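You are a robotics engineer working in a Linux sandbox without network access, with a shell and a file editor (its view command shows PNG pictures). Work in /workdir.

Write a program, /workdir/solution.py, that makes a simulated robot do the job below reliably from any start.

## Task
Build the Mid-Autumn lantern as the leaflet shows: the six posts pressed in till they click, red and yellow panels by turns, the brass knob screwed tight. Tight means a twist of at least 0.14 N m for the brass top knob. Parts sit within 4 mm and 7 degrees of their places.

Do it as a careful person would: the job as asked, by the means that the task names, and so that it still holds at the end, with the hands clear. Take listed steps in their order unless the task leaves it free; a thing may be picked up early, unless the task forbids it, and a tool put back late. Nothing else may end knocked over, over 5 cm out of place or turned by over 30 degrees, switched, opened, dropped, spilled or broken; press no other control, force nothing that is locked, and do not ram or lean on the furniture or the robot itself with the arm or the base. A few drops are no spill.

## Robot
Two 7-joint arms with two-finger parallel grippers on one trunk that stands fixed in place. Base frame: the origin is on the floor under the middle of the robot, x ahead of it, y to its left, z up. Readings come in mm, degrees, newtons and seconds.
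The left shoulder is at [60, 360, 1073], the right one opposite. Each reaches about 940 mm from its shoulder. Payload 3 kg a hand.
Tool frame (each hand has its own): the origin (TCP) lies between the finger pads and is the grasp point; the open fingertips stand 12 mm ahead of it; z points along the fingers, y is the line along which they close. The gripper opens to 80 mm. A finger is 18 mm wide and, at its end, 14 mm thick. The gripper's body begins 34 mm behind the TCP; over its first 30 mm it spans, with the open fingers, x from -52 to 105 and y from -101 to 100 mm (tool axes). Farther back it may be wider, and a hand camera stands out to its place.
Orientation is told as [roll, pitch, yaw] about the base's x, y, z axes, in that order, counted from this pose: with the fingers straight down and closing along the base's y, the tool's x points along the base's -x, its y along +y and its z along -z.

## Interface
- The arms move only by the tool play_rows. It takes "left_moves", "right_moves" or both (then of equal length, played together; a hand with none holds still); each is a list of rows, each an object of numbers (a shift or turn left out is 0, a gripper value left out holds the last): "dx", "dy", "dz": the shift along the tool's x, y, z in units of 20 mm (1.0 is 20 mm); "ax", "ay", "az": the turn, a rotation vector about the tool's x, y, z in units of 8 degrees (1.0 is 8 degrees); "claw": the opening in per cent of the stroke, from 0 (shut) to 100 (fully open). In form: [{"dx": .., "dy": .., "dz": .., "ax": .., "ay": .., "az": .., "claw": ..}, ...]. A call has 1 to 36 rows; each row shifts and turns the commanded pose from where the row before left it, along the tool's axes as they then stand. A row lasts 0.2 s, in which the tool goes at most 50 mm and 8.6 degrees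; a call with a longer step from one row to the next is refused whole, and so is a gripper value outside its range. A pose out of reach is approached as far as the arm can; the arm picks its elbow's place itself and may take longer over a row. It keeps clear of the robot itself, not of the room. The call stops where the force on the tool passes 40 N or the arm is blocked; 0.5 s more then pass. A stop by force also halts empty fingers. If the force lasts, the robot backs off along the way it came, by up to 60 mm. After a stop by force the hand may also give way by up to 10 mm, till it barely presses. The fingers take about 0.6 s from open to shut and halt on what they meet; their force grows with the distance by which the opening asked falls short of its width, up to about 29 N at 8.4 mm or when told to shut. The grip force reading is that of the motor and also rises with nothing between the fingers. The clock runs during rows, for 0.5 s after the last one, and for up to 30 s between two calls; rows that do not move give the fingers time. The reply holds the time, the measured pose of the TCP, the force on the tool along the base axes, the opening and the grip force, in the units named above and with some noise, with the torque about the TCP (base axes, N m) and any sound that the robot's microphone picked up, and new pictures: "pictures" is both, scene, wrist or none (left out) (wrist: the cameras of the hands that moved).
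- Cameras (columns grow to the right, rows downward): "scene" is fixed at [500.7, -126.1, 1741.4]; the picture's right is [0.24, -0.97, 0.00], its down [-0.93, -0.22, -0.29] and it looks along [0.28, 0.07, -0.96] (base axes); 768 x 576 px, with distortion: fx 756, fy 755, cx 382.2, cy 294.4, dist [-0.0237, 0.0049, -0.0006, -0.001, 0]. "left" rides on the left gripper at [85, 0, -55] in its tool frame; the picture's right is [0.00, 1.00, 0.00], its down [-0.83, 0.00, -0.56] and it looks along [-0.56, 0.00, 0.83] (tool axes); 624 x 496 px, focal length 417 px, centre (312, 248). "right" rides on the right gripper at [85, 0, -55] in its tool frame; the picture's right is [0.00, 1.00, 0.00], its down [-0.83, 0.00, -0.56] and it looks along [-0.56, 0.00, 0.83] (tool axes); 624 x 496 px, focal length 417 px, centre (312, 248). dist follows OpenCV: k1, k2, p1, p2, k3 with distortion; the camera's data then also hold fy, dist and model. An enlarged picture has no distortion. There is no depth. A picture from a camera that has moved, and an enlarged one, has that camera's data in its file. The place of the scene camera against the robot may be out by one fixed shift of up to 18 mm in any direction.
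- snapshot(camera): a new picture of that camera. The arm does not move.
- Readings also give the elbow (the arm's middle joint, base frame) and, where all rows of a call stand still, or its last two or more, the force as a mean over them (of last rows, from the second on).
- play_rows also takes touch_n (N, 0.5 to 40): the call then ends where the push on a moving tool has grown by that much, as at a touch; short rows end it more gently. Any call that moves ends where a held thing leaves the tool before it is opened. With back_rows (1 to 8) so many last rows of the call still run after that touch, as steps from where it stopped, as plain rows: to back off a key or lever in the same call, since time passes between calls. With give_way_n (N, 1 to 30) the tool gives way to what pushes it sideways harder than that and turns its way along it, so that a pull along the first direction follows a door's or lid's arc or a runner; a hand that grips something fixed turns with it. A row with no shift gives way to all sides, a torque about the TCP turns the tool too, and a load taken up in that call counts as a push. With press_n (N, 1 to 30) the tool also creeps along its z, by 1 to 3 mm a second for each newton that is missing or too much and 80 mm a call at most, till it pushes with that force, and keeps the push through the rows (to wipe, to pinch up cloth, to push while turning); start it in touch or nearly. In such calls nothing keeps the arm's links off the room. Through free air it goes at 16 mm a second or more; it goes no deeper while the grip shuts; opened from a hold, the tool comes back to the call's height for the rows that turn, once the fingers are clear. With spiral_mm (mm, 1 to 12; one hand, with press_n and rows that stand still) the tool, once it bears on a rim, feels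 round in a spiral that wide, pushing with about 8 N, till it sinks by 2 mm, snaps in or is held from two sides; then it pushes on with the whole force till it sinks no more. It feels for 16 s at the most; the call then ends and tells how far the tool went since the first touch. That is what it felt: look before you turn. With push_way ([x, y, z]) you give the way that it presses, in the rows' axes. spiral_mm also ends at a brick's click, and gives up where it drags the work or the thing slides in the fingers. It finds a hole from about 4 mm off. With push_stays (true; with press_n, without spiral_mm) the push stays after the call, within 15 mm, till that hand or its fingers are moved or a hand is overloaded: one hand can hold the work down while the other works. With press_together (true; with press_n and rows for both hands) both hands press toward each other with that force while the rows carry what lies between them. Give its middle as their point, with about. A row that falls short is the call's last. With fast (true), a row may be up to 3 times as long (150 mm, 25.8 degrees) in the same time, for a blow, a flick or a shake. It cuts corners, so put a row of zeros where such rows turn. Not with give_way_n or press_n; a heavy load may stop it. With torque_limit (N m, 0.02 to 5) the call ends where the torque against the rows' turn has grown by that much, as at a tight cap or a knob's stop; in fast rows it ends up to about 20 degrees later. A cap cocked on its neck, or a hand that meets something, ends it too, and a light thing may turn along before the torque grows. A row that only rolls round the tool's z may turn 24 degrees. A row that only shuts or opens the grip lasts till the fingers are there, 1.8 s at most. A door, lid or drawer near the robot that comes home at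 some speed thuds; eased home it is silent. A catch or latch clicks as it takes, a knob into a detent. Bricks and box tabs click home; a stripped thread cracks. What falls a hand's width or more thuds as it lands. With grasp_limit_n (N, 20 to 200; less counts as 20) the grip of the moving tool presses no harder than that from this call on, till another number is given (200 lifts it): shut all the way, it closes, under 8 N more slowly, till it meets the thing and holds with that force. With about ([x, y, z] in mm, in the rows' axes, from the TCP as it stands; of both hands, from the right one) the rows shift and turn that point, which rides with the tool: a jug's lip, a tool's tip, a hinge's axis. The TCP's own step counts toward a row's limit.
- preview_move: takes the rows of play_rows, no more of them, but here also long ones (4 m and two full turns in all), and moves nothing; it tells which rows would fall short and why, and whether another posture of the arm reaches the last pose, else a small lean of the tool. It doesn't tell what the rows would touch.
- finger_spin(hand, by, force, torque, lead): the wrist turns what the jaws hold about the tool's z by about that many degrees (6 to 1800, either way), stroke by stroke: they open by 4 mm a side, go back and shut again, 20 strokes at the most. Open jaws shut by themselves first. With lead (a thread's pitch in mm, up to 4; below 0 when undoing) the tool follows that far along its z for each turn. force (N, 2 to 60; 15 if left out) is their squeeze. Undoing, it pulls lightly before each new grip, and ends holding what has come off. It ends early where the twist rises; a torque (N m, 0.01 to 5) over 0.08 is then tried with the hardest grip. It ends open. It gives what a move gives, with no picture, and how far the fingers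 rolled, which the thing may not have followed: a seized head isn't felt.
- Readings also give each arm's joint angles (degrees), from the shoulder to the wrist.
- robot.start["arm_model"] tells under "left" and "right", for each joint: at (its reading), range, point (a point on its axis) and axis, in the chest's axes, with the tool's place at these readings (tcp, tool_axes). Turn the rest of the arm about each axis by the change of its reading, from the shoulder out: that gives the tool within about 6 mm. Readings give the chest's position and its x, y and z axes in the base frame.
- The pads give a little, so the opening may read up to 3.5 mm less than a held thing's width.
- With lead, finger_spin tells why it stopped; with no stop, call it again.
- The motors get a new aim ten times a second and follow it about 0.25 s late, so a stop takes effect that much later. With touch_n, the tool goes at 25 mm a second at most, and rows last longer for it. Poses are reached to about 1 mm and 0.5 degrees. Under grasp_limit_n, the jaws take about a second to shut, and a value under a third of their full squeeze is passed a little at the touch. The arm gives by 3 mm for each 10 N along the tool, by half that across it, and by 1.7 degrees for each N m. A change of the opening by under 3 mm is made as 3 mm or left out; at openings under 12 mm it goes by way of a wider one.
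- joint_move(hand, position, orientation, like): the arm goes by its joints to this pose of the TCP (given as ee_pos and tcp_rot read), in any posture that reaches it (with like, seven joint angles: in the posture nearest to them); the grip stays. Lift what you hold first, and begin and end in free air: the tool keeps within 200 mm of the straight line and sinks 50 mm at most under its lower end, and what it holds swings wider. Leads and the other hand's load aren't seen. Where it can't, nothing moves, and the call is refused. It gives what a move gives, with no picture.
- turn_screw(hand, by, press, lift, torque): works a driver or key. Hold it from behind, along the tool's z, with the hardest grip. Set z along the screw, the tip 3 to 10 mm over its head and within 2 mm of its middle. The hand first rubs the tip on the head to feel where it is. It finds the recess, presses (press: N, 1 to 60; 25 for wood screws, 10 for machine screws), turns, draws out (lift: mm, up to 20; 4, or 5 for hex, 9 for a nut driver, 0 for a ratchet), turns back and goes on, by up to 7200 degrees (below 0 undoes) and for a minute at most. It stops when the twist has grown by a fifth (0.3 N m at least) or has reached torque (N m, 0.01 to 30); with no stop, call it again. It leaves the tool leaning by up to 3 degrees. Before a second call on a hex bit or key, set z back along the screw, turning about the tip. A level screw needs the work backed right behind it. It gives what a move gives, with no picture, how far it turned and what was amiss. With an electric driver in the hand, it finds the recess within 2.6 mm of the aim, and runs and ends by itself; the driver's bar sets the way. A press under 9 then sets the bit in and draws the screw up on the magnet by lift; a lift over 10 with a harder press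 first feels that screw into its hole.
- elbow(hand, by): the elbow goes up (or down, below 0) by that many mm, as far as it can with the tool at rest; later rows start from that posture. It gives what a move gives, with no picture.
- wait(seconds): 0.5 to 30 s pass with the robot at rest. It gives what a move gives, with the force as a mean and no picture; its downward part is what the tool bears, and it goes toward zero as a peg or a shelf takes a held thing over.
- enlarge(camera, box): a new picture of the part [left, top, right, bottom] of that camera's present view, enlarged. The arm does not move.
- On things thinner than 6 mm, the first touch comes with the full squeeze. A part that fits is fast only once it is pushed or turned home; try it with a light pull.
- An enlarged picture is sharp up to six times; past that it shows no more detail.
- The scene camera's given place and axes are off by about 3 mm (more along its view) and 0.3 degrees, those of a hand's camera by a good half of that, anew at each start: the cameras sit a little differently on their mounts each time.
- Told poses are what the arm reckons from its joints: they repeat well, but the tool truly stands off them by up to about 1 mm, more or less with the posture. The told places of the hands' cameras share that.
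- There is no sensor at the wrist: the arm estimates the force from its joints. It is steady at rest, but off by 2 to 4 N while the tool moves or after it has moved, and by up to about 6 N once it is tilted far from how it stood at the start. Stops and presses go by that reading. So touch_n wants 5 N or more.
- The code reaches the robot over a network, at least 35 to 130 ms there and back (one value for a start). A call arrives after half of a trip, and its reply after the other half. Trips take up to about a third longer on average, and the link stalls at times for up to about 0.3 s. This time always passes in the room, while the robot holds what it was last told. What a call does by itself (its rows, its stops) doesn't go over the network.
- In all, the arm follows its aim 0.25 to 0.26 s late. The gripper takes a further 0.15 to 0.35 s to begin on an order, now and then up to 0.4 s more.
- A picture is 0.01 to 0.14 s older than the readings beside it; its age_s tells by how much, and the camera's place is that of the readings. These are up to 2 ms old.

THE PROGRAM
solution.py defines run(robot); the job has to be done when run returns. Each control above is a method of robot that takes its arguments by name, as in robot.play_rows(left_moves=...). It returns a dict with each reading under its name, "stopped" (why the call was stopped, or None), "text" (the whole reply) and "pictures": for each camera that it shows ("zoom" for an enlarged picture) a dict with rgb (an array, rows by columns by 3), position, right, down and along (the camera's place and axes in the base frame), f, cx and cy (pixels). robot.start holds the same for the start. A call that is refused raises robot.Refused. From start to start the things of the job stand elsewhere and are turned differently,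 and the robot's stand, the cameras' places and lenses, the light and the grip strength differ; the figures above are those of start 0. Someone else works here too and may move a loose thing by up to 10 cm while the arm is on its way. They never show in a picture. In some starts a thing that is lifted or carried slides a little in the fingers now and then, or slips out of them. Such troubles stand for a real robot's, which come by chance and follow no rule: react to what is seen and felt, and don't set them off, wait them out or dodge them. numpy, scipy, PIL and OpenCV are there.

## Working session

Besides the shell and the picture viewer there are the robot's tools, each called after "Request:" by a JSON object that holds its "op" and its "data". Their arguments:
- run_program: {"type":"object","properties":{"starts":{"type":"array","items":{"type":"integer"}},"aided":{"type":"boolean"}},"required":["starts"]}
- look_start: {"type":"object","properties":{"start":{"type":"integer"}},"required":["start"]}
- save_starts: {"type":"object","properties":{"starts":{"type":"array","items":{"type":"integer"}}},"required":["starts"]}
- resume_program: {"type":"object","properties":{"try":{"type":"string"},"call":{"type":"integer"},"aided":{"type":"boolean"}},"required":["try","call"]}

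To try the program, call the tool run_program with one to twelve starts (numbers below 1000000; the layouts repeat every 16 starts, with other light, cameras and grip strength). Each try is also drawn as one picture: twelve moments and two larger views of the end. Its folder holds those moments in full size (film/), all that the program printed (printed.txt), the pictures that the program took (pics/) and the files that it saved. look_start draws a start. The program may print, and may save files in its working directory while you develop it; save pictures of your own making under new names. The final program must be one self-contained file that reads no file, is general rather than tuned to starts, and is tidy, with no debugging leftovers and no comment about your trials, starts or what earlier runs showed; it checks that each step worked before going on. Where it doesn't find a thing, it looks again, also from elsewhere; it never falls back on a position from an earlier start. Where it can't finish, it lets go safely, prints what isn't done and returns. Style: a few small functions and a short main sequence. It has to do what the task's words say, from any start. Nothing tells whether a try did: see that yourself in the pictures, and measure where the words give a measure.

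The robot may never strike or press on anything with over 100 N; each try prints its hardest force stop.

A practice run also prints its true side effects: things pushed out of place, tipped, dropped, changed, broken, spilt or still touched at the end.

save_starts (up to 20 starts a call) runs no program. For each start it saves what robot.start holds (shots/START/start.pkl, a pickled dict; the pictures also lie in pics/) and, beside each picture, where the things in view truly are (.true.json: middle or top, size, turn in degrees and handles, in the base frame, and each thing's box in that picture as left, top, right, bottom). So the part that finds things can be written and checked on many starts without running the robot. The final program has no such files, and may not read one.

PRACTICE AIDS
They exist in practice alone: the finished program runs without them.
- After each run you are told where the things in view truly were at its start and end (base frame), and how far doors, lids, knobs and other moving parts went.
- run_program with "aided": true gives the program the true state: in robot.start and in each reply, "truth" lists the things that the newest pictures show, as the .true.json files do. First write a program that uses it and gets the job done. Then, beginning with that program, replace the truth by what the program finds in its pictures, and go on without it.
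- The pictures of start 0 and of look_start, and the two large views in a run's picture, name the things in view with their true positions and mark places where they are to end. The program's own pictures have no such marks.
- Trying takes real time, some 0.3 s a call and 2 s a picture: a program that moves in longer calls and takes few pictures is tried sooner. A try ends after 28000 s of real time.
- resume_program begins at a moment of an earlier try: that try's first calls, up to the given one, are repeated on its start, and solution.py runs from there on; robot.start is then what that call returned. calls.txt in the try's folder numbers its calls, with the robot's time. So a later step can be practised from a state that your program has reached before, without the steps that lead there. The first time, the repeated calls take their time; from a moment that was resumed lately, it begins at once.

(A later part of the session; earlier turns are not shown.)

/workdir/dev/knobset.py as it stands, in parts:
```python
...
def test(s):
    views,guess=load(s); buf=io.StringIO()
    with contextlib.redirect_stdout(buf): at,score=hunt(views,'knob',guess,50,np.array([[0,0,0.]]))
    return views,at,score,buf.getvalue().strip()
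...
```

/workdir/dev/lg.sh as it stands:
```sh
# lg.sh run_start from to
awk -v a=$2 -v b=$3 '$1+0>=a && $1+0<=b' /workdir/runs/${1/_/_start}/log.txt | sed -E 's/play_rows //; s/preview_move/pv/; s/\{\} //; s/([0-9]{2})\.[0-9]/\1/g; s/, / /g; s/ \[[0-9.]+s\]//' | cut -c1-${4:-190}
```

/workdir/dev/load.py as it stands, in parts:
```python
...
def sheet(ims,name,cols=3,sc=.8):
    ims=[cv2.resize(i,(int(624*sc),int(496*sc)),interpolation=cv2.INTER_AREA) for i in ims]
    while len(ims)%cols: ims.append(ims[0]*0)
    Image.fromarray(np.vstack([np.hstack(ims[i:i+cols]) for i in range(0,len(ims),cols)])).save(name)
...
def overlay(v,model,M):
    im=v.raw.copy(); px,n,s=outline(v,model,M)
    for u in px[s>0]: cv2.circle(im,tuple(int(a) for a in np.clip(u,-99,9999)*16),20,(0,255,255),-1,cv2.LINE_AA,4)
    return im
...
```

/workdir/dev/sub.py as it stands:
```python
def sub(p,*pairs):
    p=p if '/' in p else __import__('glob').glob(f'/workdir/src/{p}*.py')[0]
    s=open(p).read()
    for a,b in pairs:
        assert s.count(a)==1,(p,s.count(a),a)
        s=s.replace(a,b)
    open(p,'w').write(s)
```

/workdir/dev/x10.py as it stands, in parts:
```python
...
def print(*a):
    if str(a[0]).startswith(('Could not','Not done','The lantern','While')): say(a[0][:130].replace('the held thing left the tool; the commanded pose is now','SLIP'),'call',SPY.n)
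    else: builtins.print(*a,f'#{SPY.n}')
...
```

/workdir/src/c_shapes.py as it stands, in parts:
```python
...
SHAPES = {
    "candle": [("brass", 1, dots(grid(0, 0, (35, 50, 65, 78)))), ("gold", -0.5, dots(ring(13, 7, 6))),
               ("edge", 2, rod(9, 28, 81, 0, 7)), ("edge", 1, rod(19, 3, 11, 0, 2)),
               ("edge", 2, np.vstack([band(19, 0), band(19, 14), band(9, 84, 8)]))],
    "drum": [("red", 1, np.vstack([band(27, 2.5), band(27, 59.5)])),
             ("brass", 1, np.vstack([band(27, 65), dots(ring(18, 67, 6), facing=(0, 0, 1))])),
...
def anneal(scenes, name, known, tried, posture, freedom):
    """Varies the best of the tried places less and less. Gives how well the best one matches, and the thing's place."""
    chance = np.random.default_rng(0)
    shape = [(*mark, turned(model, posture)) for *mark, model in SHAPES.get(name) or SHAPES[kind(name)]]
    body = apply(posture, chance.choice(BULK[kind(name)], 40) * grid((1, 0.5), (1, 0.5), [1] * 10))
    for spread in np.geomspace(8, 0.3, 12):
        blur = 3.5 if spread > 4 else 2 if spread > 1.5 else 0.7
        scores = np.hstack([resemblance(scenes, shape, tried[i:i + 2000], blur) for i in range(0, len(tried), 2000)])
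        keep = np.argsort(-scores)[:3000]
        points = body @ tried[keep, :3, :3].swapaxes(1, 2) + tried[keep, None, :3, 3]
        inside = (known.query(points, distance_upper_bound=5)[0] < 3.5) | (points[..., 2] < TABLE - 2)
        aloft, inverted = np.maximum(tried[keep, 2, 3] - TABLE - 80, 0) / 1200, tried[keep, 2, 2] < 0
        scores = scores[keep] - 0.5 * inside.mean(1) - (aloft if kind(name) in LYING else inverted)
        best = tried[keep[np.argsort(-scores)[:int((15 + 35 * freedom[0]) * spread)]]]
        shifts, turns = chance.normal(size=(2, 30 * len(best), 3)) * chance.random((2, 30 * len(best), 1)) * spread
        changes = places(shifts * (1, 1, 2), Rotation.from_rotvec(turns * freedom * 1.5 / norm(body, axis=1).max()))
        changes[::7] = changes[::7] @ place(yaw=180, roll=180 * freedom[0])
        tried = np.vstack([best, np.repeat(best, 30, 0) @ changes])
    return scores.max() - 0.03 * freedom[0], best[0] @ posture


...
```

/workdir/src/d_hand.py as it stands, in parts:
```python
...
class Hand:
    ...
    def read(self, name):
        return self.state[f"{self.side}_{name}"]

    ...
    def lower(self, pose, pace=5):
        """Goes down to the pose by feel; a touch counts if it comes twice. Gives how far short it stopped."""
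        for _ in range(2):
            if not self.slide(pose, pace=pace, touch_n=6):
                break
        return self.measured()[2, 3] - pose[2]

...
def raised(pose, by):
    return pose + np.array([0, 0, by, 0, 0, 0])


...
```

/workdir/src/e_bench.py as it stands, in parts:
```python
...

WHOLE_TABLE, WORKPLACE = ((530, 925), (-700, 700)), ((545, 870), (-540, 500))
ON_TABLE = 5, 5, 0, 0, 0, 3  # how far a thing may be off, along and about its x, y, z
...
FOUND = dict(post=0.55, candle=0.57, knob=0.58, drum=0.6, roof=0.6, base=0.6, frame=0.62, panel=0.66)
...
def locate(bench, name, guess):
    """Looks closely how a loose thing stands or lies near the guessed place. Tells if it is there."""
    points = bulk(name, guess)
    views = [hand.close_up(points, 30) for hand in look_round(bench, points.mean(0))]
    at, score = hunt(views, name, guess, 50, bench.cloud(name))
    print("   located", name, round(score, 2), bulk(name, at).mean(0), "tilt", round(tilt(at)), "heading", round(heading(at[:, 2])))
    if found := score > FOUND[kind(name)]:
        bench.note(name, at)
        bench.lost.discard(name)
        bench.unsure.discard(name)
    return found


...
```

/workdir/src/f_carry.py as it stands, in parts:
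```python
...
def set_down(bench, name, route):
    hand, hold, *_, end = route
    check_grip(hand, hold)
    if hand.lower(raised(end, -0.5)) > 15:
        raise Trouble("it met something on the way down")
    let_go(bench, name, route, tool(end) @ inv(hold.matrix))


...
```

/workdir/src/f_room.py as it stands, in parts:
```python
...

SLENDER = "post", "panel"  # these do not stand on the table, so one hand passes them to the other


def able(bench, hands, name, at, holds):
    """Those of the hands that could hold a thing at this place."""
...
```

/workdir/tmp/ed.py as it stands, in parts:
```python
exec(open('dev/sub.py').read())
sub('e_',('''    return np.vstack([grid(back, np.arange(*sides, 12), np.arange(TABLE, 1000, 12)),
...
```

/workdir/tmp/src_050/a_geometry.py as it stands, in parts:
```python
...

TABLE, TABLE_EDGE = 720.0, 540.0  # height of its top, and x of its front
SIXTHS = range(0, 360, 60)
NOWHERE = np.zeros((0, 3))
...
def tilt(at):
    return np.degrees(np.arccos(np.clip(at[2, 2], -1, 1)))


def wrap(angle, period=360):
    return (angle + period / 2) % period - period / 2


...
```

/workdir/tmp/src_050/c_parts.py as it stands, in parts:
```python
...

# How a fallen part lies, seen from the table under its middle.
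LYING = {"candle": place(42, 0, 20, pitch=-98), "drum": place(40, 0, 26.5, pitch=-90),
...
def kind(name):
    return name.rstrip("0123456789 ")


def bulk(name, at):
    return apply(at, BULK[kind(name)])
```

View /workdir/runs/053_start138/film.png

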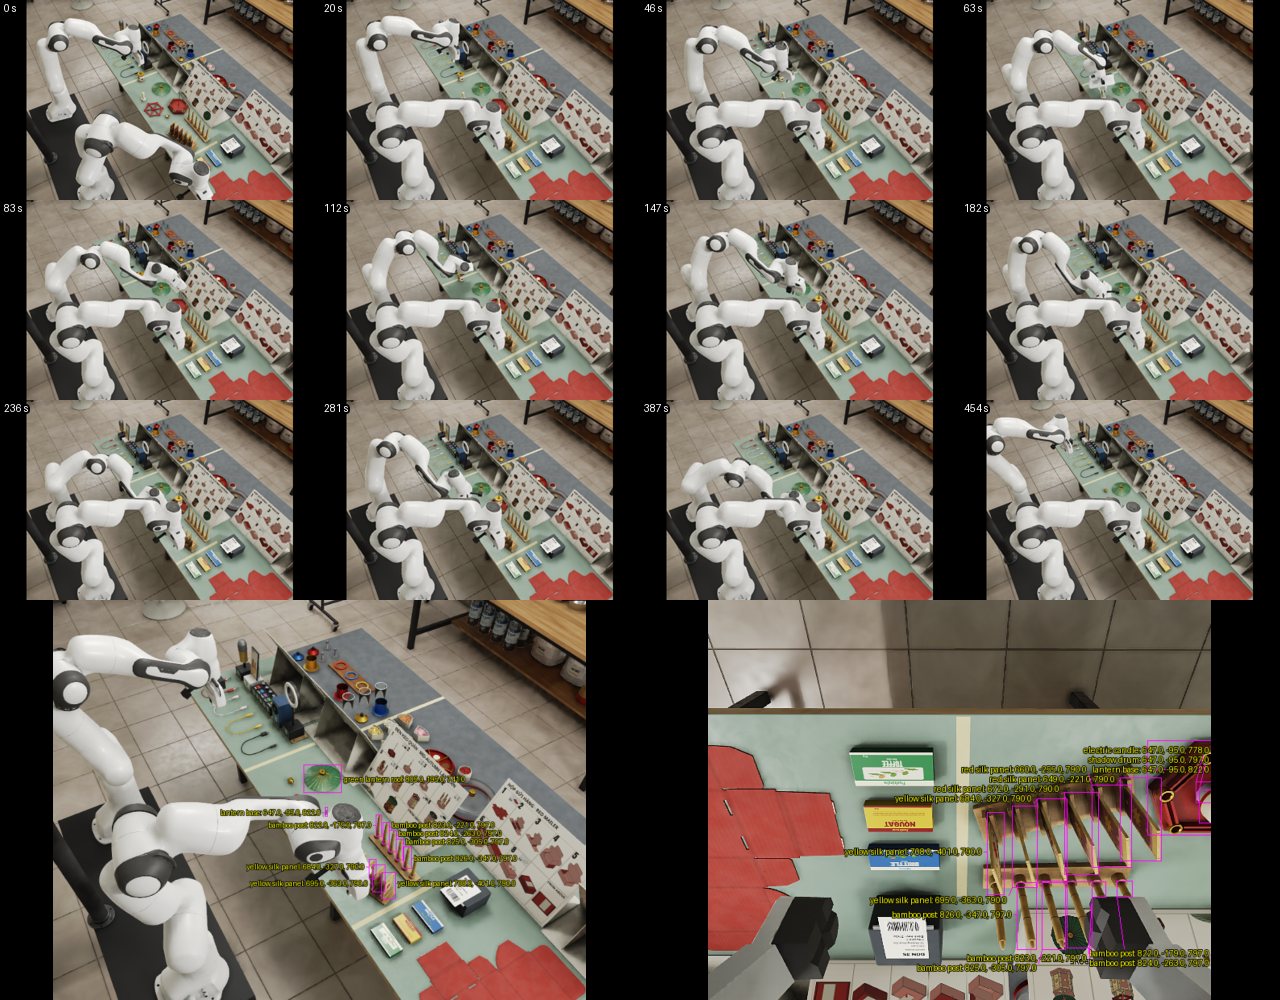

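```bash
cd /workdir && for s in 136 139; do echo == $s; grep -A14 "== 3 put" runs/053_start$s/full.txt | cut -c1-170; done; bash dev/lg.sh 053_136 52 60; bash dev/lg.sh 053_139 52 58; echo == 137;  grep -A16 "== 4 bring" runs/053_start137/full.txt | cut -c1-170; bash dev/lg.sh 053_137 78 85; echo == 129;  grep -A36 "== 3 put" runs/053_start129/full.txt | cut -c1-170
```

```text
== 136
== 3 put on the drum call 49 t 97.1 #49
plan drum left [ 0 84  0 45 15 20  0  0] [6.7, 3.8] [ 741.2  345.6  804.  -120.5   45.     0. ] [ 820.64  -20.49  846.   -160.08   45.      0.  ] #51
   measured drum 1.0 [-0.58 -0.98  0.  ] #54
picked drum 0.0 [-0.24 -0.2   0.04] #58
Could not put on the drum: it is not between the fingers. call 58
   again base 0.93 0.93 [818.84 -22.39] 3 #75
   again frame 0.97 0.97 [611.3   49.46] 1 #75
   again panel rack 0.77 0.8 [ 671.9 -221.2] 4 #75
   again post rack 0.94 0.95 [ 776.8 -318.1] 2 #75
   again roof 0.89 0.88 [786.8 192.5] 7 #75
      postures [0.56, 0.29, 0.53] #92
   hunted drum 0.56 [793.29 323.4  757.35] tilt 0 #92
      postures [0.65, 0.26, 0.63] #108
   located drum 0.65 [793.15 323.44 757.35] tilt 0 heading 0 #108
plan drum left [ 0 84  0 55 15 20  0  0] [5.6, 2.5] [ 793.15  323.44  804.   -130.92   55.     -0.  ] [ 820.64  -20.49  846.   -235.08   55.      0.  ] #112
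== 139
== 3 put on the drum call 48 t 100.4 #48
plan drum left [ 0 84  0 45 15 20  0  0] [6.7, 3.4] [664.4 278.1 804.   74.5  45.    0. ] [ 815.47  -73.52  846.   -180.33   45.      0.  ] #50
   measured drum 0.83 [ 1.59 -1.26  0.  ] #53
picked drum 0.0 [0.74 0.81 0.18] #57
Could not put on the drum: it is not between the fingers. call 57
   again base 0.94 0.94 [816.07 -72.32] 1 #75
   again frame 0.99 1.0 [650.    16.67] 3 #75
   again panel rack 0.78 0.8 [ 665.7 -338.9] 2 #75
   again post rack 0.96 0.96 [ 798.2 -350.7] 2 #75
   again roof 0.9 0.9 [808.1 144.9] 8 #75
      postures [0.53, 0.27, 0.5] #91
   hunted drum 0.53 [733.45 267.11 757.35] tilt 0 #91
      postures [0.66, 0.28, 0.62] #110
   located drum 0.66 [733.8  267.19 757.35] tilt 0 heading 0 #110
plan drum left [ 0 84  0 55 15 20  0  0] [5.7, 2.3] [ 733.8   267.19  804.   -115.18   55.     -0.  ] [ 815.47  -73.52  846.   -195.33   55.      0.  ] #112
52 l 12 t100 [742 347 956] [0.1 44 -120] F[-0.3 -0.9 -1.7] w37 g0.1 q[9.6 26 -1.9 105 -61 46 -68]  
53 l 3 t101 [741 345 954] [-0.4 45 -121] F[0.2 -0.1 -2.4] w37 g0.0 q[9.9 26 -1.9 105 -61 47 -68]  
54 l enlarge 0 {'camera': 'left' 'box': [226 294 401 434]} ['stopped' '3.54 times; it has an f cx and cy of its own']
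55 l 3 t103 [741 345 954] [-0.4 45 -121] F[0.2 -0.1 -2.4] w34 g0.1 q[9.9 26 -1.9 105 -61 47 -68]  
56 l 7 {'touch_n': 12} t108 [740 346 836] [-0.6 45 -122] F[0.7 -0.8 -1.5] w34 g0.1 q[11 38 -4.6 103 -69 40 -57]  
57 l 4 {'touch_n': 6} t111 [740 346 804] [-0.6 45 -122] F[0.2 -0.3 -1.4] w34 g0.1 q[11 42 -5.3 101 -71 39 -54]  
58 l 3 t112 [740 346 804] [-0.6 45 -122] F[0.2 -0.2 -1.4] w0.0 g22 q[11 42 -5.3 101 -71 39 -54]  
59 l 3 t114 [740 346 804] [-0.6 45 -122] F[0.2 -0.3 -1.3] w3.9 g0.0 q[11 42 -5.3 101 -71 39 -54]  
60 l 7 t116 [739 347 964] [-0.4 45 -122] F[1.3 0.5 -2.6] w3.9 g0.1 q[9.7 24 -2.2 107 -61 46 -70]  
52 l 17 t113 [664 277 955] [-0.2 44 74] F[-3.2 0.3 0.5] w37 g0.0 q[-7.7 27 4.6 101 41 73 50]  
53 l enlarge 0 {'camera': 'left' 'box': [225 292 400 431]} ['stopped' '3.57 times; it has an f cx and cy of its own']
54 l 3 t114 [664 277 955] [-0.1 45 74] F[-2.4 0.2 0.3] w34 g0.0 q[-7.9 27 4.7 101 41 74 50]  
55 l 7 {'touch_n': 12} t120 [666 279 835] [-0.1 45 74] F[-1.4 1.1 -1.8] w34 g0.1 q[-8.9 39 6.7 100 42 65 44]  
56 l 4 {'touch_n': 6} t123 [667 279 803] [-0.1 45 74] F[-0.1 0.7 -2.0] w34 g0.1 q[-8.8 43 6.8 98 43 63 42]  
57 l 3 t124 [667 279 803] [-0.1 45 74] F[-0.1 0.7 -1.9] w0.0 g24 q[-8.8 43 6.8 98 43 63 42]  
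58 l 3 t126 [666 279 803] [-0.1 45 74] F[-0.1 0.7 -1.9] w3.9 g0.0 q[-8.8 43 6.8 98 43 63 42]  
== 137
== 4 bring the base within reach call 75 t 157.5 #75
way [727.31 -30.26 720.  ] [635. -40. 720.] [17. 26. 34. 43. 51. 59. 64. 68. 67. 62. 57. 53. 53. 48. 44. 41. 39. 37. 35. 33. 31. 29. 27. 25.] #75
plan frame left [34.  13.5  0.   0.   6.2 14.   0.   0. ] [11.2, 11.2] [ 625.11   58.28  733.48 -150.03    0.      0.  ] [664.  150.  733.5   0.    0.    0. ] #77
   measured frame 1.0 [-0.33  0.5   0.  ] #79
Could not bring the base within reach: the fingers met something on the way down. call 83
   again base 0.92 0.93 [817.72 -23.63] 4 #99
   again panel rack 0.79 0.8 [ 649.4 -263.6] 1 #99
   again post rack 0.93 0.94 [ 801.2 -317.5] 4 #99
   again roof 0.91 0.93 [808.7 193.2] 1 #99
      postures [0.88, 0.85] #116
   hunted frame 0.88 [615.59 114.87 726.8 ] tilt 0 #116
      postures [0.86, 0.83] #126
   located frame 0.86 [615.75 115.   728.15] tilt 0 heading 0 #126
way [727.31 -30.26 720.  ] [635. -40. 720.] [17. 26. 34. 43. 51. 59. 64. 68. 67. 62. 57. 53. 53. 48. 44. 41. 39. 37. 35. 33. 31. 29. 27. 25.] #126
plan frame left [34.  13.5  0.   0.   6.2 14.   0.   0. ] [11.2, 11.2] [ 586.49   97.7   732.64 -149.4     0.      0.  ] [664.  150.  733.5   0.    0.    0. ] #131
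   measured frame 0.97 [ 0.  -0.3  0. ] #133
picked frame 7.0 [-0.01 -0.02  0.26] #138
78 l 9 t160 [625 57 954] [0.1 0.1 -150] F[0.9 0.0 0.0] w34 g0.0 q[-4.4 27 36 104 -20 54 -109]  
79 l enlarge 0 {'camera': 'left' 'box': [121 0 499 301]} ['stopped' '1.65 times; it has an f cx and cy of its own']
80 l 3 t162 [625 57 954] [0.1 0.1 -150] F[1.0 -0.1 -0.1] w19 g0.1 q[-4.4 27 36 104 -20 54 -109]  
81 l 10 {'touch_n': 12} t171 [625 56 765] [0.1 0.1 -150] F[0.4 0.2 2.5] w19 g0.0 q[3.3 47 26 102 -31 37 -102]  
82 l 4 {'touch_n': 6} t173 [625 56 739] [0.0 0.1 -150] F[-1.0 -0.6 0.8] w19 g0.1 q[4.5 50 24 101 -33 35 -101] stopped in row 3 (left hand): the force on the tool changed by as much as was as
83 l 3 {'touch_n': 6} t174 [625 56 739] [0.0 0.1 -150] F[-0.9 -0.7 1.0] w19 g0.0 q[4.5 50 24 101 -33 35 -101] stopped in row 2 (left hand): the force on the tool changed by as much as was as
84 l 3 t175 [626 55 740] [0.0 0.1 -150] F[-0.3 -1.1 1.6] w23 g0.1 q[4.5 50 24 101 -33 35 -101]  
85 l 8 t177 [625 56 964] [0.0 0.1 -150] F[-1.4 1.0 -0.8] w23 g0.0 q[-4.5 27 36 103 -19 55 -109]  
== 129
== 3 put on the drum call 48 t 96.6 #48
plan drum left [ 0 84  0 45 15 20  0  0] [6.7, 3.9] [606.9 242.5 804.   74.5  45.    0. ] [ 811.83  -38.4   846.   -166.     45.      0.  ] #50
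   measured drum 0.82 [-1.43 -2.72  0.  ] #53
picked drum 13.1 [-0.36 -0.81  0.06] #57
Could not put on the drum: the left arm did not get there: stopped in row 13 (left hand): the held thing left the tool; the comman call 60
   again base 0.94 0.95 [813.03 -40.2 ] 2 #74
   again frame 1.0 1.0 [630.7   71.55] 4 #74
   again panel rack 0.77 0.78 [ 691.8 -263.8] 2 #74
   again post rack 0.95 0.95 [ 843.8 -302.5] 1 #74
   again roof 0.81 0.82 [807.4 193.8] 5 #74
      postures [0.36, 0.58, 0.7] #91
   hunted drum 0.7 [788.65 121.25 752.6 ] tilt 102 #91
      postures [0.33, 0.55, 0.79] #107
   located drum 0.79 [788.4  121.82 752.85] tilt 103 heading -157 #107
plan drum left [  0  84   0 -55  15  14   0   0] [-2.3, 5.7] [ 746.46  104.18  742.54 -145.52   46.35   20.11] [620. 200. 804.  75. -55.  -0.] #109
Could not put on the drum: the fingers met something on the way down. call 114
   again base 0.93 0.95 [813.03 -39.7 ] 2 #130
   again frame 1.0 1.0 [630.6   70.35] 5 #130
   again panel rack 0.8 0.81 [ 691.9 -264.3] 3 #130
   again post rack 0.96 0.96 [ 843.2 -298.7] 3 #130
   again roof 0.9 0.89 [808.1 193.8] 5 #130
      postures [0.44, 0.75, 0.73] #146
   hunted drum 0.75 [807.81  88.65 746.89] tilt 90 #146
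      postures [0.36, 0.78, 0.78] #162
   located drum 0.78 [808.33  89.17 747.87] tilt 92 heading -164 #162
plan drum left [  0  84   0 -55  15  14   0   0] [5.8, 5.7] [ 763.51   76.31  746.36 -160.04   36.67    6.9 ] [620. 200. 804.  75. -55.  -0.] #164
picked drum 14.8 [-0.41  0.21  0.27] #169
      postures [0.7, 0.3, 0.67] #194
   located drum 0.7 [620.57 204.87 757.35] tilt 0 heading 0 #194
plan drum left [ 0 84  0 55 15 20  0  0] [5.7, 2.5] [620.57 204.87 804.    63.07  55.    -0.  ] [ 811.83  -38.4   846.   -181.     55.      0.  ] #198
   measured drum 0.94 [-0.38 -0.82  0.  ] #200
picked drum 13.1 [ 0.25 -0.85 -0.35] #204
   measured drum 1.0 [-1.5  -0.51 -0.31] #209
   measured base None [0. 0. 0.] #210
   short -0.6068658453103808 [0.3, 1.3, -1.8] #217
   measured base 0.94 [-0.86 -0.26  0.  ] #220
   measured drum 1.0 [0.01 0.02 0.  ] #221
```

```bash
cd /workdir && python - <<'E'
exec(open('dev/sub.py').read())
sub('f_c', ("""    if hand.lower(raised(end, -0.5)) > 15:
""","""    if hand.lower(raised(end, -0.5)) > 15 and name != "base":  # its rod may slide till it stands on the table
"""))
E
for k in drum candle frame roof base post panel; do echo "$k: $(grep -h "located $k" runs/04[2-9]_*/full.txt runs/05*/full.txt | sed -E 's/.*located [a-z]+( [0-9])? ([0-9.-]+) .*tilt ([0-9]+).*/\2@\3/' | sort -n | tr '\n' ' ')"; done; echo knob:  $(grep -h "located knob" runs/053*/full.txt | sed -E 's/.*located [a-z]+( [0-9])? ([0-9.-]+) .*tilt ([0-9]+).*/\2@\3/' | sort -n | tr '\n' ' ')
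```

```text
drum: 0.65@0 0.66@0 0.68@0 0.7@0 0.7@0 0.7@147 0.71@0 0.71@0 0.74@146 0.76@146 0.76@91 0.78@90 0.78@92 0.79@103 
candle: 0.66@0 0.68@0 
frame: 0.86@0 0.88@0 0.88@0 0.89@0 0.89@0 
roof: 0.78@0 
base: 0.87@0 
post: 0.42@0 0.42@178 0.42@90 0.43@90 0.43@90 0.44@90 0.44@90 0.45@0 0.45@0 0.45@151 0.45@151 0.45@158 0.45@170 0.46@176 0.46@90 0.46@90 0.47@152 0.47@169 0.47@23 0.47@90 0.47@90 0.49@165 0.49@90 0.5@162 0.5@22 0.5@50 0.51@169 0.52@90 0.53@173 0.53@173 0.53@90 0.53@90 0.53@90 0.53@96 0.54@18 0.55@27 0.57@8 0.57@9 0.58@0 0.58@25 0.59@0 0.6@0 0.6@0 0.62@90 0.63@90 0.63@90 0.64@105 0.64@106 0.64@81 0.64@90 0.65@0 0.65@105 0.65@106 0.65@106 0.65@106 0.65@106 0.65@80 0.65@90 0.66@106 0.66@106 0.66@80 0.66@81 0.66@82 0.66@82 0.66@90 0.66@90 0.66@90 0.66@90 0.66@90 0.67@82 0.67@82 0.67@90 0.67@90 0.67@90 0.67@90 0.67@90 0.68@74 0.68@83 0.68@90 0.68@90 0.68@90 0.68@90 0.69@90 0.69@90 0.69@90 0.69@90 0.69@90 0.69@90 0.69@90 0.7@90 0.7@90 0.7@90 0.71@96 0.73@90 
panel: 0.53@90 0.54@111 0.57@42 0.58@0 0.59@162 0.59@83 0.6@32 0.63@124 0.64@118 0.67@0 0.67@178 0.68@177 0.68@2 0.68@3 0.69@0 0.69@179 0.69@2 0.71@0 0.71@87 0.72@178 0.72@90 0.73@90 0.73@92 0.74@0 0.76@91 0.77@90 0.77@90 0.77@90 0.78@90 0.79@90 0.8@90 0.81@129 0.81@90 0.82@104 0.82@75 0.82@75 
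knob: 0.7@90 0.71@90 0.71@90 0.71@90 0.71@90 0.71@90 0.71@90 0.72@90 0.72@90 0.72@90 0.72@90 0.72@90 0.73@90 0.73@90 0.73@90 0.73@90 0.73@90 0.73@90 0.74@90 0.74@90 0.74@90 0.74@90 0.81@0 0.81@0 0.81@0 0.81@0 0.81@0 0.81@0 0.81@0 0.81@0 0.81@0 0.81@0 0.81@0 0.82@0
```

```bash
cd /workdir && cat dev/clean.py dev/knobset.py; cat runs/052_start126/printed.txt | cut -c1-160; ls runs/052_start126/pics | awk -F_ '$1+0>=640' | grep png | tr '\n' ' '
```

```text
# loaders for the pictures of runs without hooks
exec(open('/workdir/dev/load.py').read())
import json,functools,os
def cpic(run,n):
    f=glob.glob(f'/workdir/runs/{run.replace("_","_start")}/pics/{n:03d}_*.png')[0]
    return dict(json.load(open(f[:-3]+'json')),rgb=np.array(Image.open(f).convert('RGB')))
def numbers(run,kind): return sorted(int(os.path.basename(f).split('_')[0]) for f in glob.glob(f'/workdir/runs/{run.replace("_","_start")}/pics/*_{kind}.png'))
@functools.cache
def left_camera(run):
    L=numbers(run,'left')[1:3]; white=table_colour(cpic(run,L[0])); m=np.zeros(6)
    at,_=search([View(cpic(run,n),white,m) for n in L],'frame',WORKPLACE)
    _,a=fit_mount([View(cpic(run,n),white,m) for n in numbers(run,'zoom')[:4]],'frame',at,m)
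    return white,m
def cview(run,n):
    p=cpic(run,n); v=View(p,*left_camera(run)); v.raw=p['rgb']; return v
def hand_of(v):
    M=np.eye(4); M[:3,:3]=v.told_axes.T; M[:3,3]=v.told_eye; return M@inv(CAMERA)
exec(open('/workdir/dev/clean.py').read())
import io,contextlib
def sets():
    out=[]
    for run,ns,lab in (('052_119',(640,644,649),125),('052_119',(693,698,702,706),125),('052_119',(751,755,759,763),125),('052_127',(731,735,739,743),125),
        ('052_126',(630,634,638,642),-1),('052_126',(649,653,657,661),-1),('052_118',(181,185,189,193),90),('052_126',(570,574,578,582),90),('052_119',(852,856,860,864),0)):
        out.append((run,ns,lab,None))
    for f in sorted(glob.glob('/workdir/runs/04[239]_*/full.txt')+glob.glob('/workdir/runs/05[013-9]_*/full.txt')):
        run=f.split('/')[3]; log=open(f[:-8]+'log.txt').read().splitlines(); z=[int(l.split()[0]) for l in log if ' enlarge ' in l]
        for l in open(f):
            if m:=re.match(r'\s+located knob ([\d.]+) \[(.*)\] tilt (\d+) heading (\S+) #(\d+)',l):
                n=int(m[5]); ns=[k for k in z if n-17<k<=n][-4:]; out.append((run,ns,int(m[3]),(float(m[1]),np.array(m[2].split(),float),int(m[4]))))
    return out
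def middle(views):
    A=np.zeros((3,3)); b=np.zeros(3)
    for v in views:
        d=unit(np.r_[(v.size/2-v.centre)/v.f,1]@v.axes); P=np.eye(3)-np.outer(d,d); A+=P; b+=P@v.eye
    return np.linalg.solve(A,b)
def load(s):
    run,ns,lab,old=s; views=[(view if old else cview)(run,n) for n in ns]; return views,place(*middle(views)[:2],TABLE)
def test(s):
    views,guess=load(s); buf=io.StringIO()
    with contextlib.redirect_stdout(buf): at,score=hunt(views,'knob',guess,50,np.array([[0,0,0.]]))
    return views,at,score,buf.getvalue().strip()
if __name__=='__main__':
    S=sets(); a,b,c=map(int,sys.argv[1:4]); print(len(S)); ims=[]
    for s in S[a:b:c]:
        views,at,score,txt=test(s); old=s[3]
        print(s[0],s[1][-1],len(s[1]),'was',s[2],old and old[0],'now',round(tilt(at)),round(score,2),txt[9:],*( (round(norm(bulk('knob',at).mean(0)-old[1]),1),round(wrap(heading(at[:,2])-old[2]))) if old else ()),flush=True)
        ims+=[overlay(v,np.vstack([m for c_,w,m in SHAPES['knob'] if c_=='edge']),at) for v in views[:3]]
    if len(sys.argv)>4: sheet(ims,'tmp/m.png',6,.46)
Could not screw the knob tight: the left arm did not get there: stopped in row 8 (left hand): the held thing left the tool; the commanded pose is now the measur
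Could not screw the knob tight: there is no way to carry the knob.
Could not screw the knob tight: there is no way to carry the knob.
Could not screw the knob tight: there is no way to carry the knob.
Not done: screw the knob tight.
642_zoom.png 649_zoom.png 653_zoom.png 657_zoom.png 661_zoom.png 668_zoom.png 672_zoom.png 676_zoom.png 680_zoom.png 684_right.png 687_right.png 692_left.png 695_left.png 700_right.png 703_right.png 707_left.png 710_left.png 
```

```bash
cd /workdir && cat > tmp/fp.py <<'E'
__name__='x'
exec(open('/workdir/dev/knobset.py').read())
views,at,score,txt=test(('052_126',(668,672,676,680),-1,None))
print(round(score,2),txt,at[:3,3].round(),round(tilt(at)))
sheet([overlay(v,np.vstack([m for c_,w,m in SHAPES['knob'] if c_=='edge']),at) for v in views],'tmp/m.png',4,.5)
E
python tmp/fp.py
```

```text
0.65 postures [0.63, 0.65, 0.61, 0.65] [ 938. -216.  756.] 90
```

View /workdir/tmp/m.png

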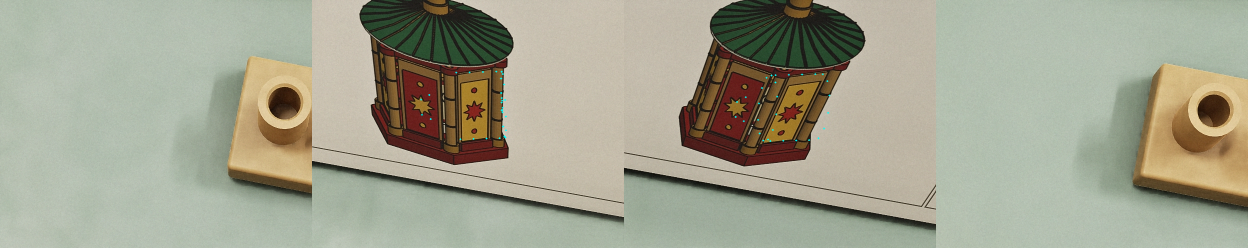

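```bash
cd /workdir && python - <<'E'
exec(open('dev/sub.py').read())
sub('a_', ("""TABLE, TABLE_EDGE = 720.0, 540.0  # height of its top, and x of its front
""","""TABLE, TABLE_EDGE, TABLE_BACK = 720.0, 540.0, 920.0  # height of its top; x of its front and of the leaflet
"""))
sub('e_', ("((530, 925), (-700, 700))","((530, TABLE_BACK), (-700, 700))"))
sub('c_s', ("""        inside = (known.query(points, distance_upper_bound=5)[0] < 3.5) | (points[..., 2] < TABLE - 2)
""","""        inside = known.query(points, distance_upper_bound=5)[0] < 3.5
        inside |= (points[..., 2] < TABLE - 2) | (points[..., 0] > TABLE_BACK)
"""))
E
python tmp/fp.py; grep -A40 "== 20" runs/053_start132/full.txt | cut -c1-170 | head -40;  grep -A22 "== 9 " runs/053_start133/full.txt | cut -c1-170
```

```text
0.62 postures [0.49, 0.46, 0.46, 0.62] [ 836. -278.  725.] 29
== 20 screw the knob tight call 513 t 981.6 #513
      postures [0.63, 0.71, 0.6, 0.68] #523
   located knob 0.71 [682.9  317.86 731.  ] tilt 90 heading -119 #523
plan knob left [ -5.51  13.5    0.   -44.    21.    14.     0.     0.  ] [6.6, 8.4] [ 682.27  316.73  736.51 -118.76   46.     -0.  ] [690.   241.58 737.5  -90.   -28.   
picked knob 20.8 [0.04 0.52 0.89] #532
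      postures [0.81, 0.58, 0.57, 0.79] #550
   located knob 0.81 [688.2  240.84 732.21] tilt 0 heading 0 #550
plan knob left [ 0 16  0  0 21 16  0  0] [11.2, 11.0] [688.2  240.84 736.    10.2    0.     0.  ] [ 631.83  -13.5   934.45 -193.3     0.      0.  ] #554
   measured knob 1.0 [-0.42 -0.26  0.  ] #556
picked knob 20.8 [ 0.96 -1.12  0.1 ] #560
Could not screw the knob tight: the left arm did not get there: stopped in row 5 (left hand): the held thing left the tool; the co call 562
   again base 0.55 0.51 [621.3  20.2] 35 #578
   again panel rack 0.54 0.57 [ 616.9  -299.42] 85 #578
   again post rack 0.62 0.65 [ 843.51 -221.23] 76 #578
      postures [0.78, 0.55, 0.53, 0.75] #595
   hunted knob 0.78 [603.37 298.03 732.21] tilt 0 #595
      postures [0.81, 0.52, 0.51, 0.78] #613
   located knob 0.81 [603.14 298.05 732.21] tilt 0 heading 0 #613
plan knob left [ 0 16  0  0 21 16  0  0] [11.2, 11.0] [603.14 298.05 736.   -38.14   0.     0.  ] [ 631.83  -13.5   934.45 -193.3     0.      0.  ] #615
   measured knob 1.0 [-0.01  0.01  0.  ] #617
picked knob 21.3 [-0.85  0.9  -0.51] #621
   measured knob 1.0 [-1.04  0.05  0.56] #626
   measured rod 0.93 [ 1.73 -2.63  0.  ] #627
   short 5.218474225184195 [-0.1, 2.5, 1.5] #634
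   over the tip 4.818474225184218 #636
   measured knob 0.95 [ 0.79  0.05 -0.45] #638
   measured rod 0.93 [-1.3   2.36  0.  ] #639
   short 0.4636988406475666 [-0.3, -0.1, -0.4] #646
   over the tip -1.7363011593523652 #648
   stroke 120 192 0.0 [632.0, -13.2, 929.6]  #664
   stroke 120 192 -0.08 [631.9, -13.6, 929.2]  #671
   stroke 120 192 -0.01 [632.3, -13.0, 929.6]  #678
   stroke 120 192 -0.04 [632.2, -13.2, 929.4]  #685
   stroke 120 192 -0.02 [632.2, -13.1, 928.9]  #692
   stroke 120 192 -0.1 [632.3, -13.5, 929.0]  #699
   stroke 120 192 0.0 [631.9, -13.8, 929.3]  #706
   stroke 120 192 -0.04 [631.7, -13.5, 929.4]  #713
   stroke 120 192 0.15 [631.7, -13.1, 929.0]  #720
   stroke -60 0 0.23 [631.8, -13.2, 928.9]  #726
   stroke 20 0 0.17 [632.2, -13.2, 928.7]  #732
== 9 press in post 4 call 229 t 448.4 #229
plan post 3 right [  0 111   0   0  12  14   0   0] [10.0, 11.2] [ 791.62 -211.85  843.    134.4     0.      0.  ] [568.11   3.74 847.95 -13.72   0.     0.  ] #231
   measured post 3 0.55 [-0.6   0.48  0.  ] #233
picked post 3 11.5 [ 0.43 -0.13 -0.6 ] #237
Could not press in post 4: the right arm did not get there: stopped in row 4 (right hand): the held thing left the tool; the comma call 239
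   again base 0.88 0.89 [633.1  -12.39] 1 #252
   again frame 1.0 1.0 [628.1 176.9] 4 #252
   again panel rack 0.81 0.82 [ 631.9 -232.4] 2 #252
   again post rack 0.79 0.8 [ 803.83 -228.95] 2 #252
   again roof 0.92 0.93 [808.7 244.3] 8 #252
      postures [0.59, 0.44, 0.57] #269
   hunted post 3 0.59 [ 790.58 -212.65  793.93] tilt 0 #269
      postures [0.59, 0.4, 0.58] #285
   located post 3 0.59 [ 789.86 -213.7   799.12] tilt 0 heading 0 #285
plan post 3 right [  0 111   0 -12  12  14   0   0] [9.4, 10.0] [ 789.86 -213.7   846.    -28.29  -12.      0.  ] [568.11   3.74 847.95 -13.72 -12.    -0.  ] #287
   measured post 3 0.59 [-0.76  0.7   0.  ] #290
picked post 3 11.7 [ 0.23 -0.33 -0.66] #294
   measured post 3 0.78 [-0.21 -0.49 -1.74] #298
   measured base 0.85 [-0.34 -0.35  0.  ] #300
   short 2.010033392217224 [-1.2, 0.0, 4.6] #308
   pressed 8 [-3.9, -2.9, 17.9] snap #309
   measured base 0.84 [0.17 0.41 0.  ] #314
   measured post 3 0.72 [-0.28  0.06  0.  ] #315
```

```bash
cd /workdir && grep -B1 -E "located (post|panel) . 0\.[4-7][0-9]? .*tilt ([0-9]|1[0-9]|2[0-9]|16[0-9]|17[0-9]|180) " runs/04[2-9]_*/full.txt runs/05*/full.txt | grep -v "^--" | sed -E 's/runs\///; s/_start/_/; s/\/full.txt//; s/ +/ /g' | paste - - | sed -E 's/^[^ ]+ postures//; s/#[0-9]+\t/ /' | cut -c1-140
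```

```text
 [0.69, 0.48, 0.67]  042_1: located panel 0 0.69 [ 684.52 -169.17 786.55] tilt 0 heading 0 #1336
 [0.67, 0.53, 0.54]  042_1: located panel 5 0.67 [643.3 5.28 791.44] tilt 0 heading 0 #1528
 [0.6, 0.46, 0.59]  042_11: located post 0 0.6 [ 814.28 -457.8 799.14] tilt 0 heading 0 #318
 [0.43, 0.5, 0.51]  042_11: located post 4 0.51 [ 761.31 -258.62 903.89] tilt 169 heading -171 #487
 [0.38, 0.39, 0.47]  042_11: located post 4 0.47 [ 605.27 -105.26 829.08] tilt 23 heading 31 #505
 [0.45, 0.32, 0.45]  042_11: located post 4 0.45 [610.64 -66.13 908.66] tilt 0 heading 0 #524
 [0.43, 0.33, 0.46]  042_11: located post 4 0.46 [670.04 -39.28 923.47] tilt 176 heading -6 #596
 [0.46, 0.46, 0.47]  042_11: located post 4 0.47 [ 698.76 -309.64 832. ] tilt 169 heading 118 #800
 [0.43, 0.44, 0.45]  042_11: located post 4 0.45 [ 699.94 -310.5 803.39] tilt 170 heading 73 #877
 [0.42, 0.37, 0.42]  042_11: located post 4 0.42 [671.2 -41.72 930.33] tilt 178 heading -20 #897
 [0.45, 0.45, 0.44]  042_11: located post 4 0.45 [ 676.2 -336.09 800.99] tilt 0 heading 0 #962
 [0.36, 0.37, 0.5]  042_11: located post 4 0.5 [ 617.71 -121.38 828.13] tilt 22 heading 36 #980
 [0.41, 0.49, 0.53]  042_2: located post 3 0.53 [ 862.34 -286.97 831.2 ] tilt 173 heading -103 #815
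 [0.39, 0.49, 0.53]  042_2: located post 3 0.53 [ 862.1 -287.07 831.85] tilt 173 heading -107 #877
 [0.41, 0.45, 0.57]  042_2: located post 3 0.57 [ 861.05 -291.7 797.48] tilt 9 heading 79 #975
 [0.37, 0.47, 0.55]  042_2: located post 3 0.55 [ 854.72 -229.68 836.42] tilt 27 heading -90 #1103
 [0.58, 0.47, 0.55]  042_2: located panel 2 0.58 [693.44 -25.46 791.42] tilt 0 heading 0 #1398
 [0.64, 0.49, 0.72]  042_2: located panel 4 0.72 [ 624.82 -320.19 792.22] tilt 178 heading -124 #1521
 [0.74, 0.51, 0.72]  042_4: located panel 1 0.74 [ 676.47 -140.74 786.71] tilt 0 heading 0 #1571
 [0.56, 0.46, 0.59]  042_5: located panel 4 0.59 [ 637.73 -263.07 808.76] tilt 162 heading 140 #2228
 [0.6, 0.45, 0.58]  042_8: located post 1 0.6 [ 784.34 -355.44 792.8 ] tilt 0 heading 0 #364
 [0.58, 0.5, 0.51]  042_8: located post 2 0.58 [ 784.12 -338.93 793.06] tilt 0 heading 0 #451
 [0.42, 0.46, 0.58]  046_77: located post 1 0.58 [ 760.18 -305.8 800.03] tilt 25 heading 112 #231
 [0.42, 0.46, 0.49]  046_77: located post 2 0.49 [ 717.93 -267.87 895.34] tilt 165 heading 54 #311
 [0.25, 0.39, 0.54]  046_77: located post 2 0.54 [927.7 39.92 807.48] tilt 18 heading 146 #345
 [0.41, 0.47, 0.5]  046_77: located post 2 0.5 [ 718.33 -266.86 890.81] tilt 162 heading 61 #397
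 [0.42, 0.37, 0.4]  046_77: located post 2 0.42 [679.98 17.06 946.93] tilt 0 heading 0 #433
 [0.41, 0.46, 0.57]  046_77: located post 2 0.57 [ 768.92 -278.97 792.99] tilt 8 heading 85 #482
 [0.65, 0.3, 0.64]  049_103: located post 1 0.65 [613.29 188.81 784.12] tilt 0 heading 0 #291
 [0.69, 0.48, 0.69]  049_103: located panel 0 0.69 [ 677.85 -374.43 791.34] tilt 179 heading -22 #490
 [0.66, 0.49, 0.68]  049_93: located panel 3 0.68 [ 674.75 -276.26 791.86] tilt 2 heading -67 #434
 [0.64, 0.49, 0.69]  049_93: located panel 5 0.69 [ 670.41 -234.67 792.24] tilt 2 heading -70 #543
 [0.57, 0.44, 0.67]  049_96: located panel 2 0.67 [ 633.95 -142.81 791.49] tilt 178 heading 103 #415
 [0.64, 0.5, 0.68]  049_96: located panel 3 0.68 [ 645.8 -218.07 792.78] tilt 177 heading 103 #495
 [0.71, 0.5, 0.71]  049_96: located panel 4 0.71 [ 656.51 -292.38 792.77] tilt 0 heading 0 #572
 [0.62, 0.48, 0.68]  049_96: located panel 5 0.68 [ 651.65 -255.52 787.91] tilt 3 heading -87 #699
 [0.59, 0.4, 0.58]  053_133: located post 3 0.59 [ 789.86 -213.7 799.12] tilt 0 heading 0 #285
```

```bash
cd /workdir && python - <<'E'
exec(open('dev/sub.py').read())
sub('f_r', ("""SLENDER = "post", "panel"  # these do not stand on the table, so one hand passes them to the other


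""",""))
sub('c_p', ("""# How a fallen part lies,""","""SLENDER = "post", "panel"  # these stand only in a socket; once fallen, they are passed from hand to hand

# How a fallen part lies,"""))
sub('e_', ("""    if found := score > FOUND[kind(name)]:
""","""    racked = kind(name) in SLENDER and abs(wrap(tilt(at), 180)) < 10 and bulk(name, at)[:, 2].min() < TABLE + 22
    if found := score > FOUND[kind(name)] - 0.05 * racked:  # there its neighbours hide much of it
"""))
E
head -8 src/f_room.py; python dev/final.py; python dev/build.py dev/hooks.py src/z_main.py dev/x10.py
```

```text
# ---------------------------------------------------------------- righting what has fallen, and making room

def able(bench, hands, name, at, holds):
    """Those of the hands that could hold a thing at this place."""
    cloud = bench.obstacles(name)
    return [hand for hand in hands if any(ways(hand, hold, name, [at], cloud) for hold in holds[kind(name)])]
1624 lines; longest 120
1722 lines
```

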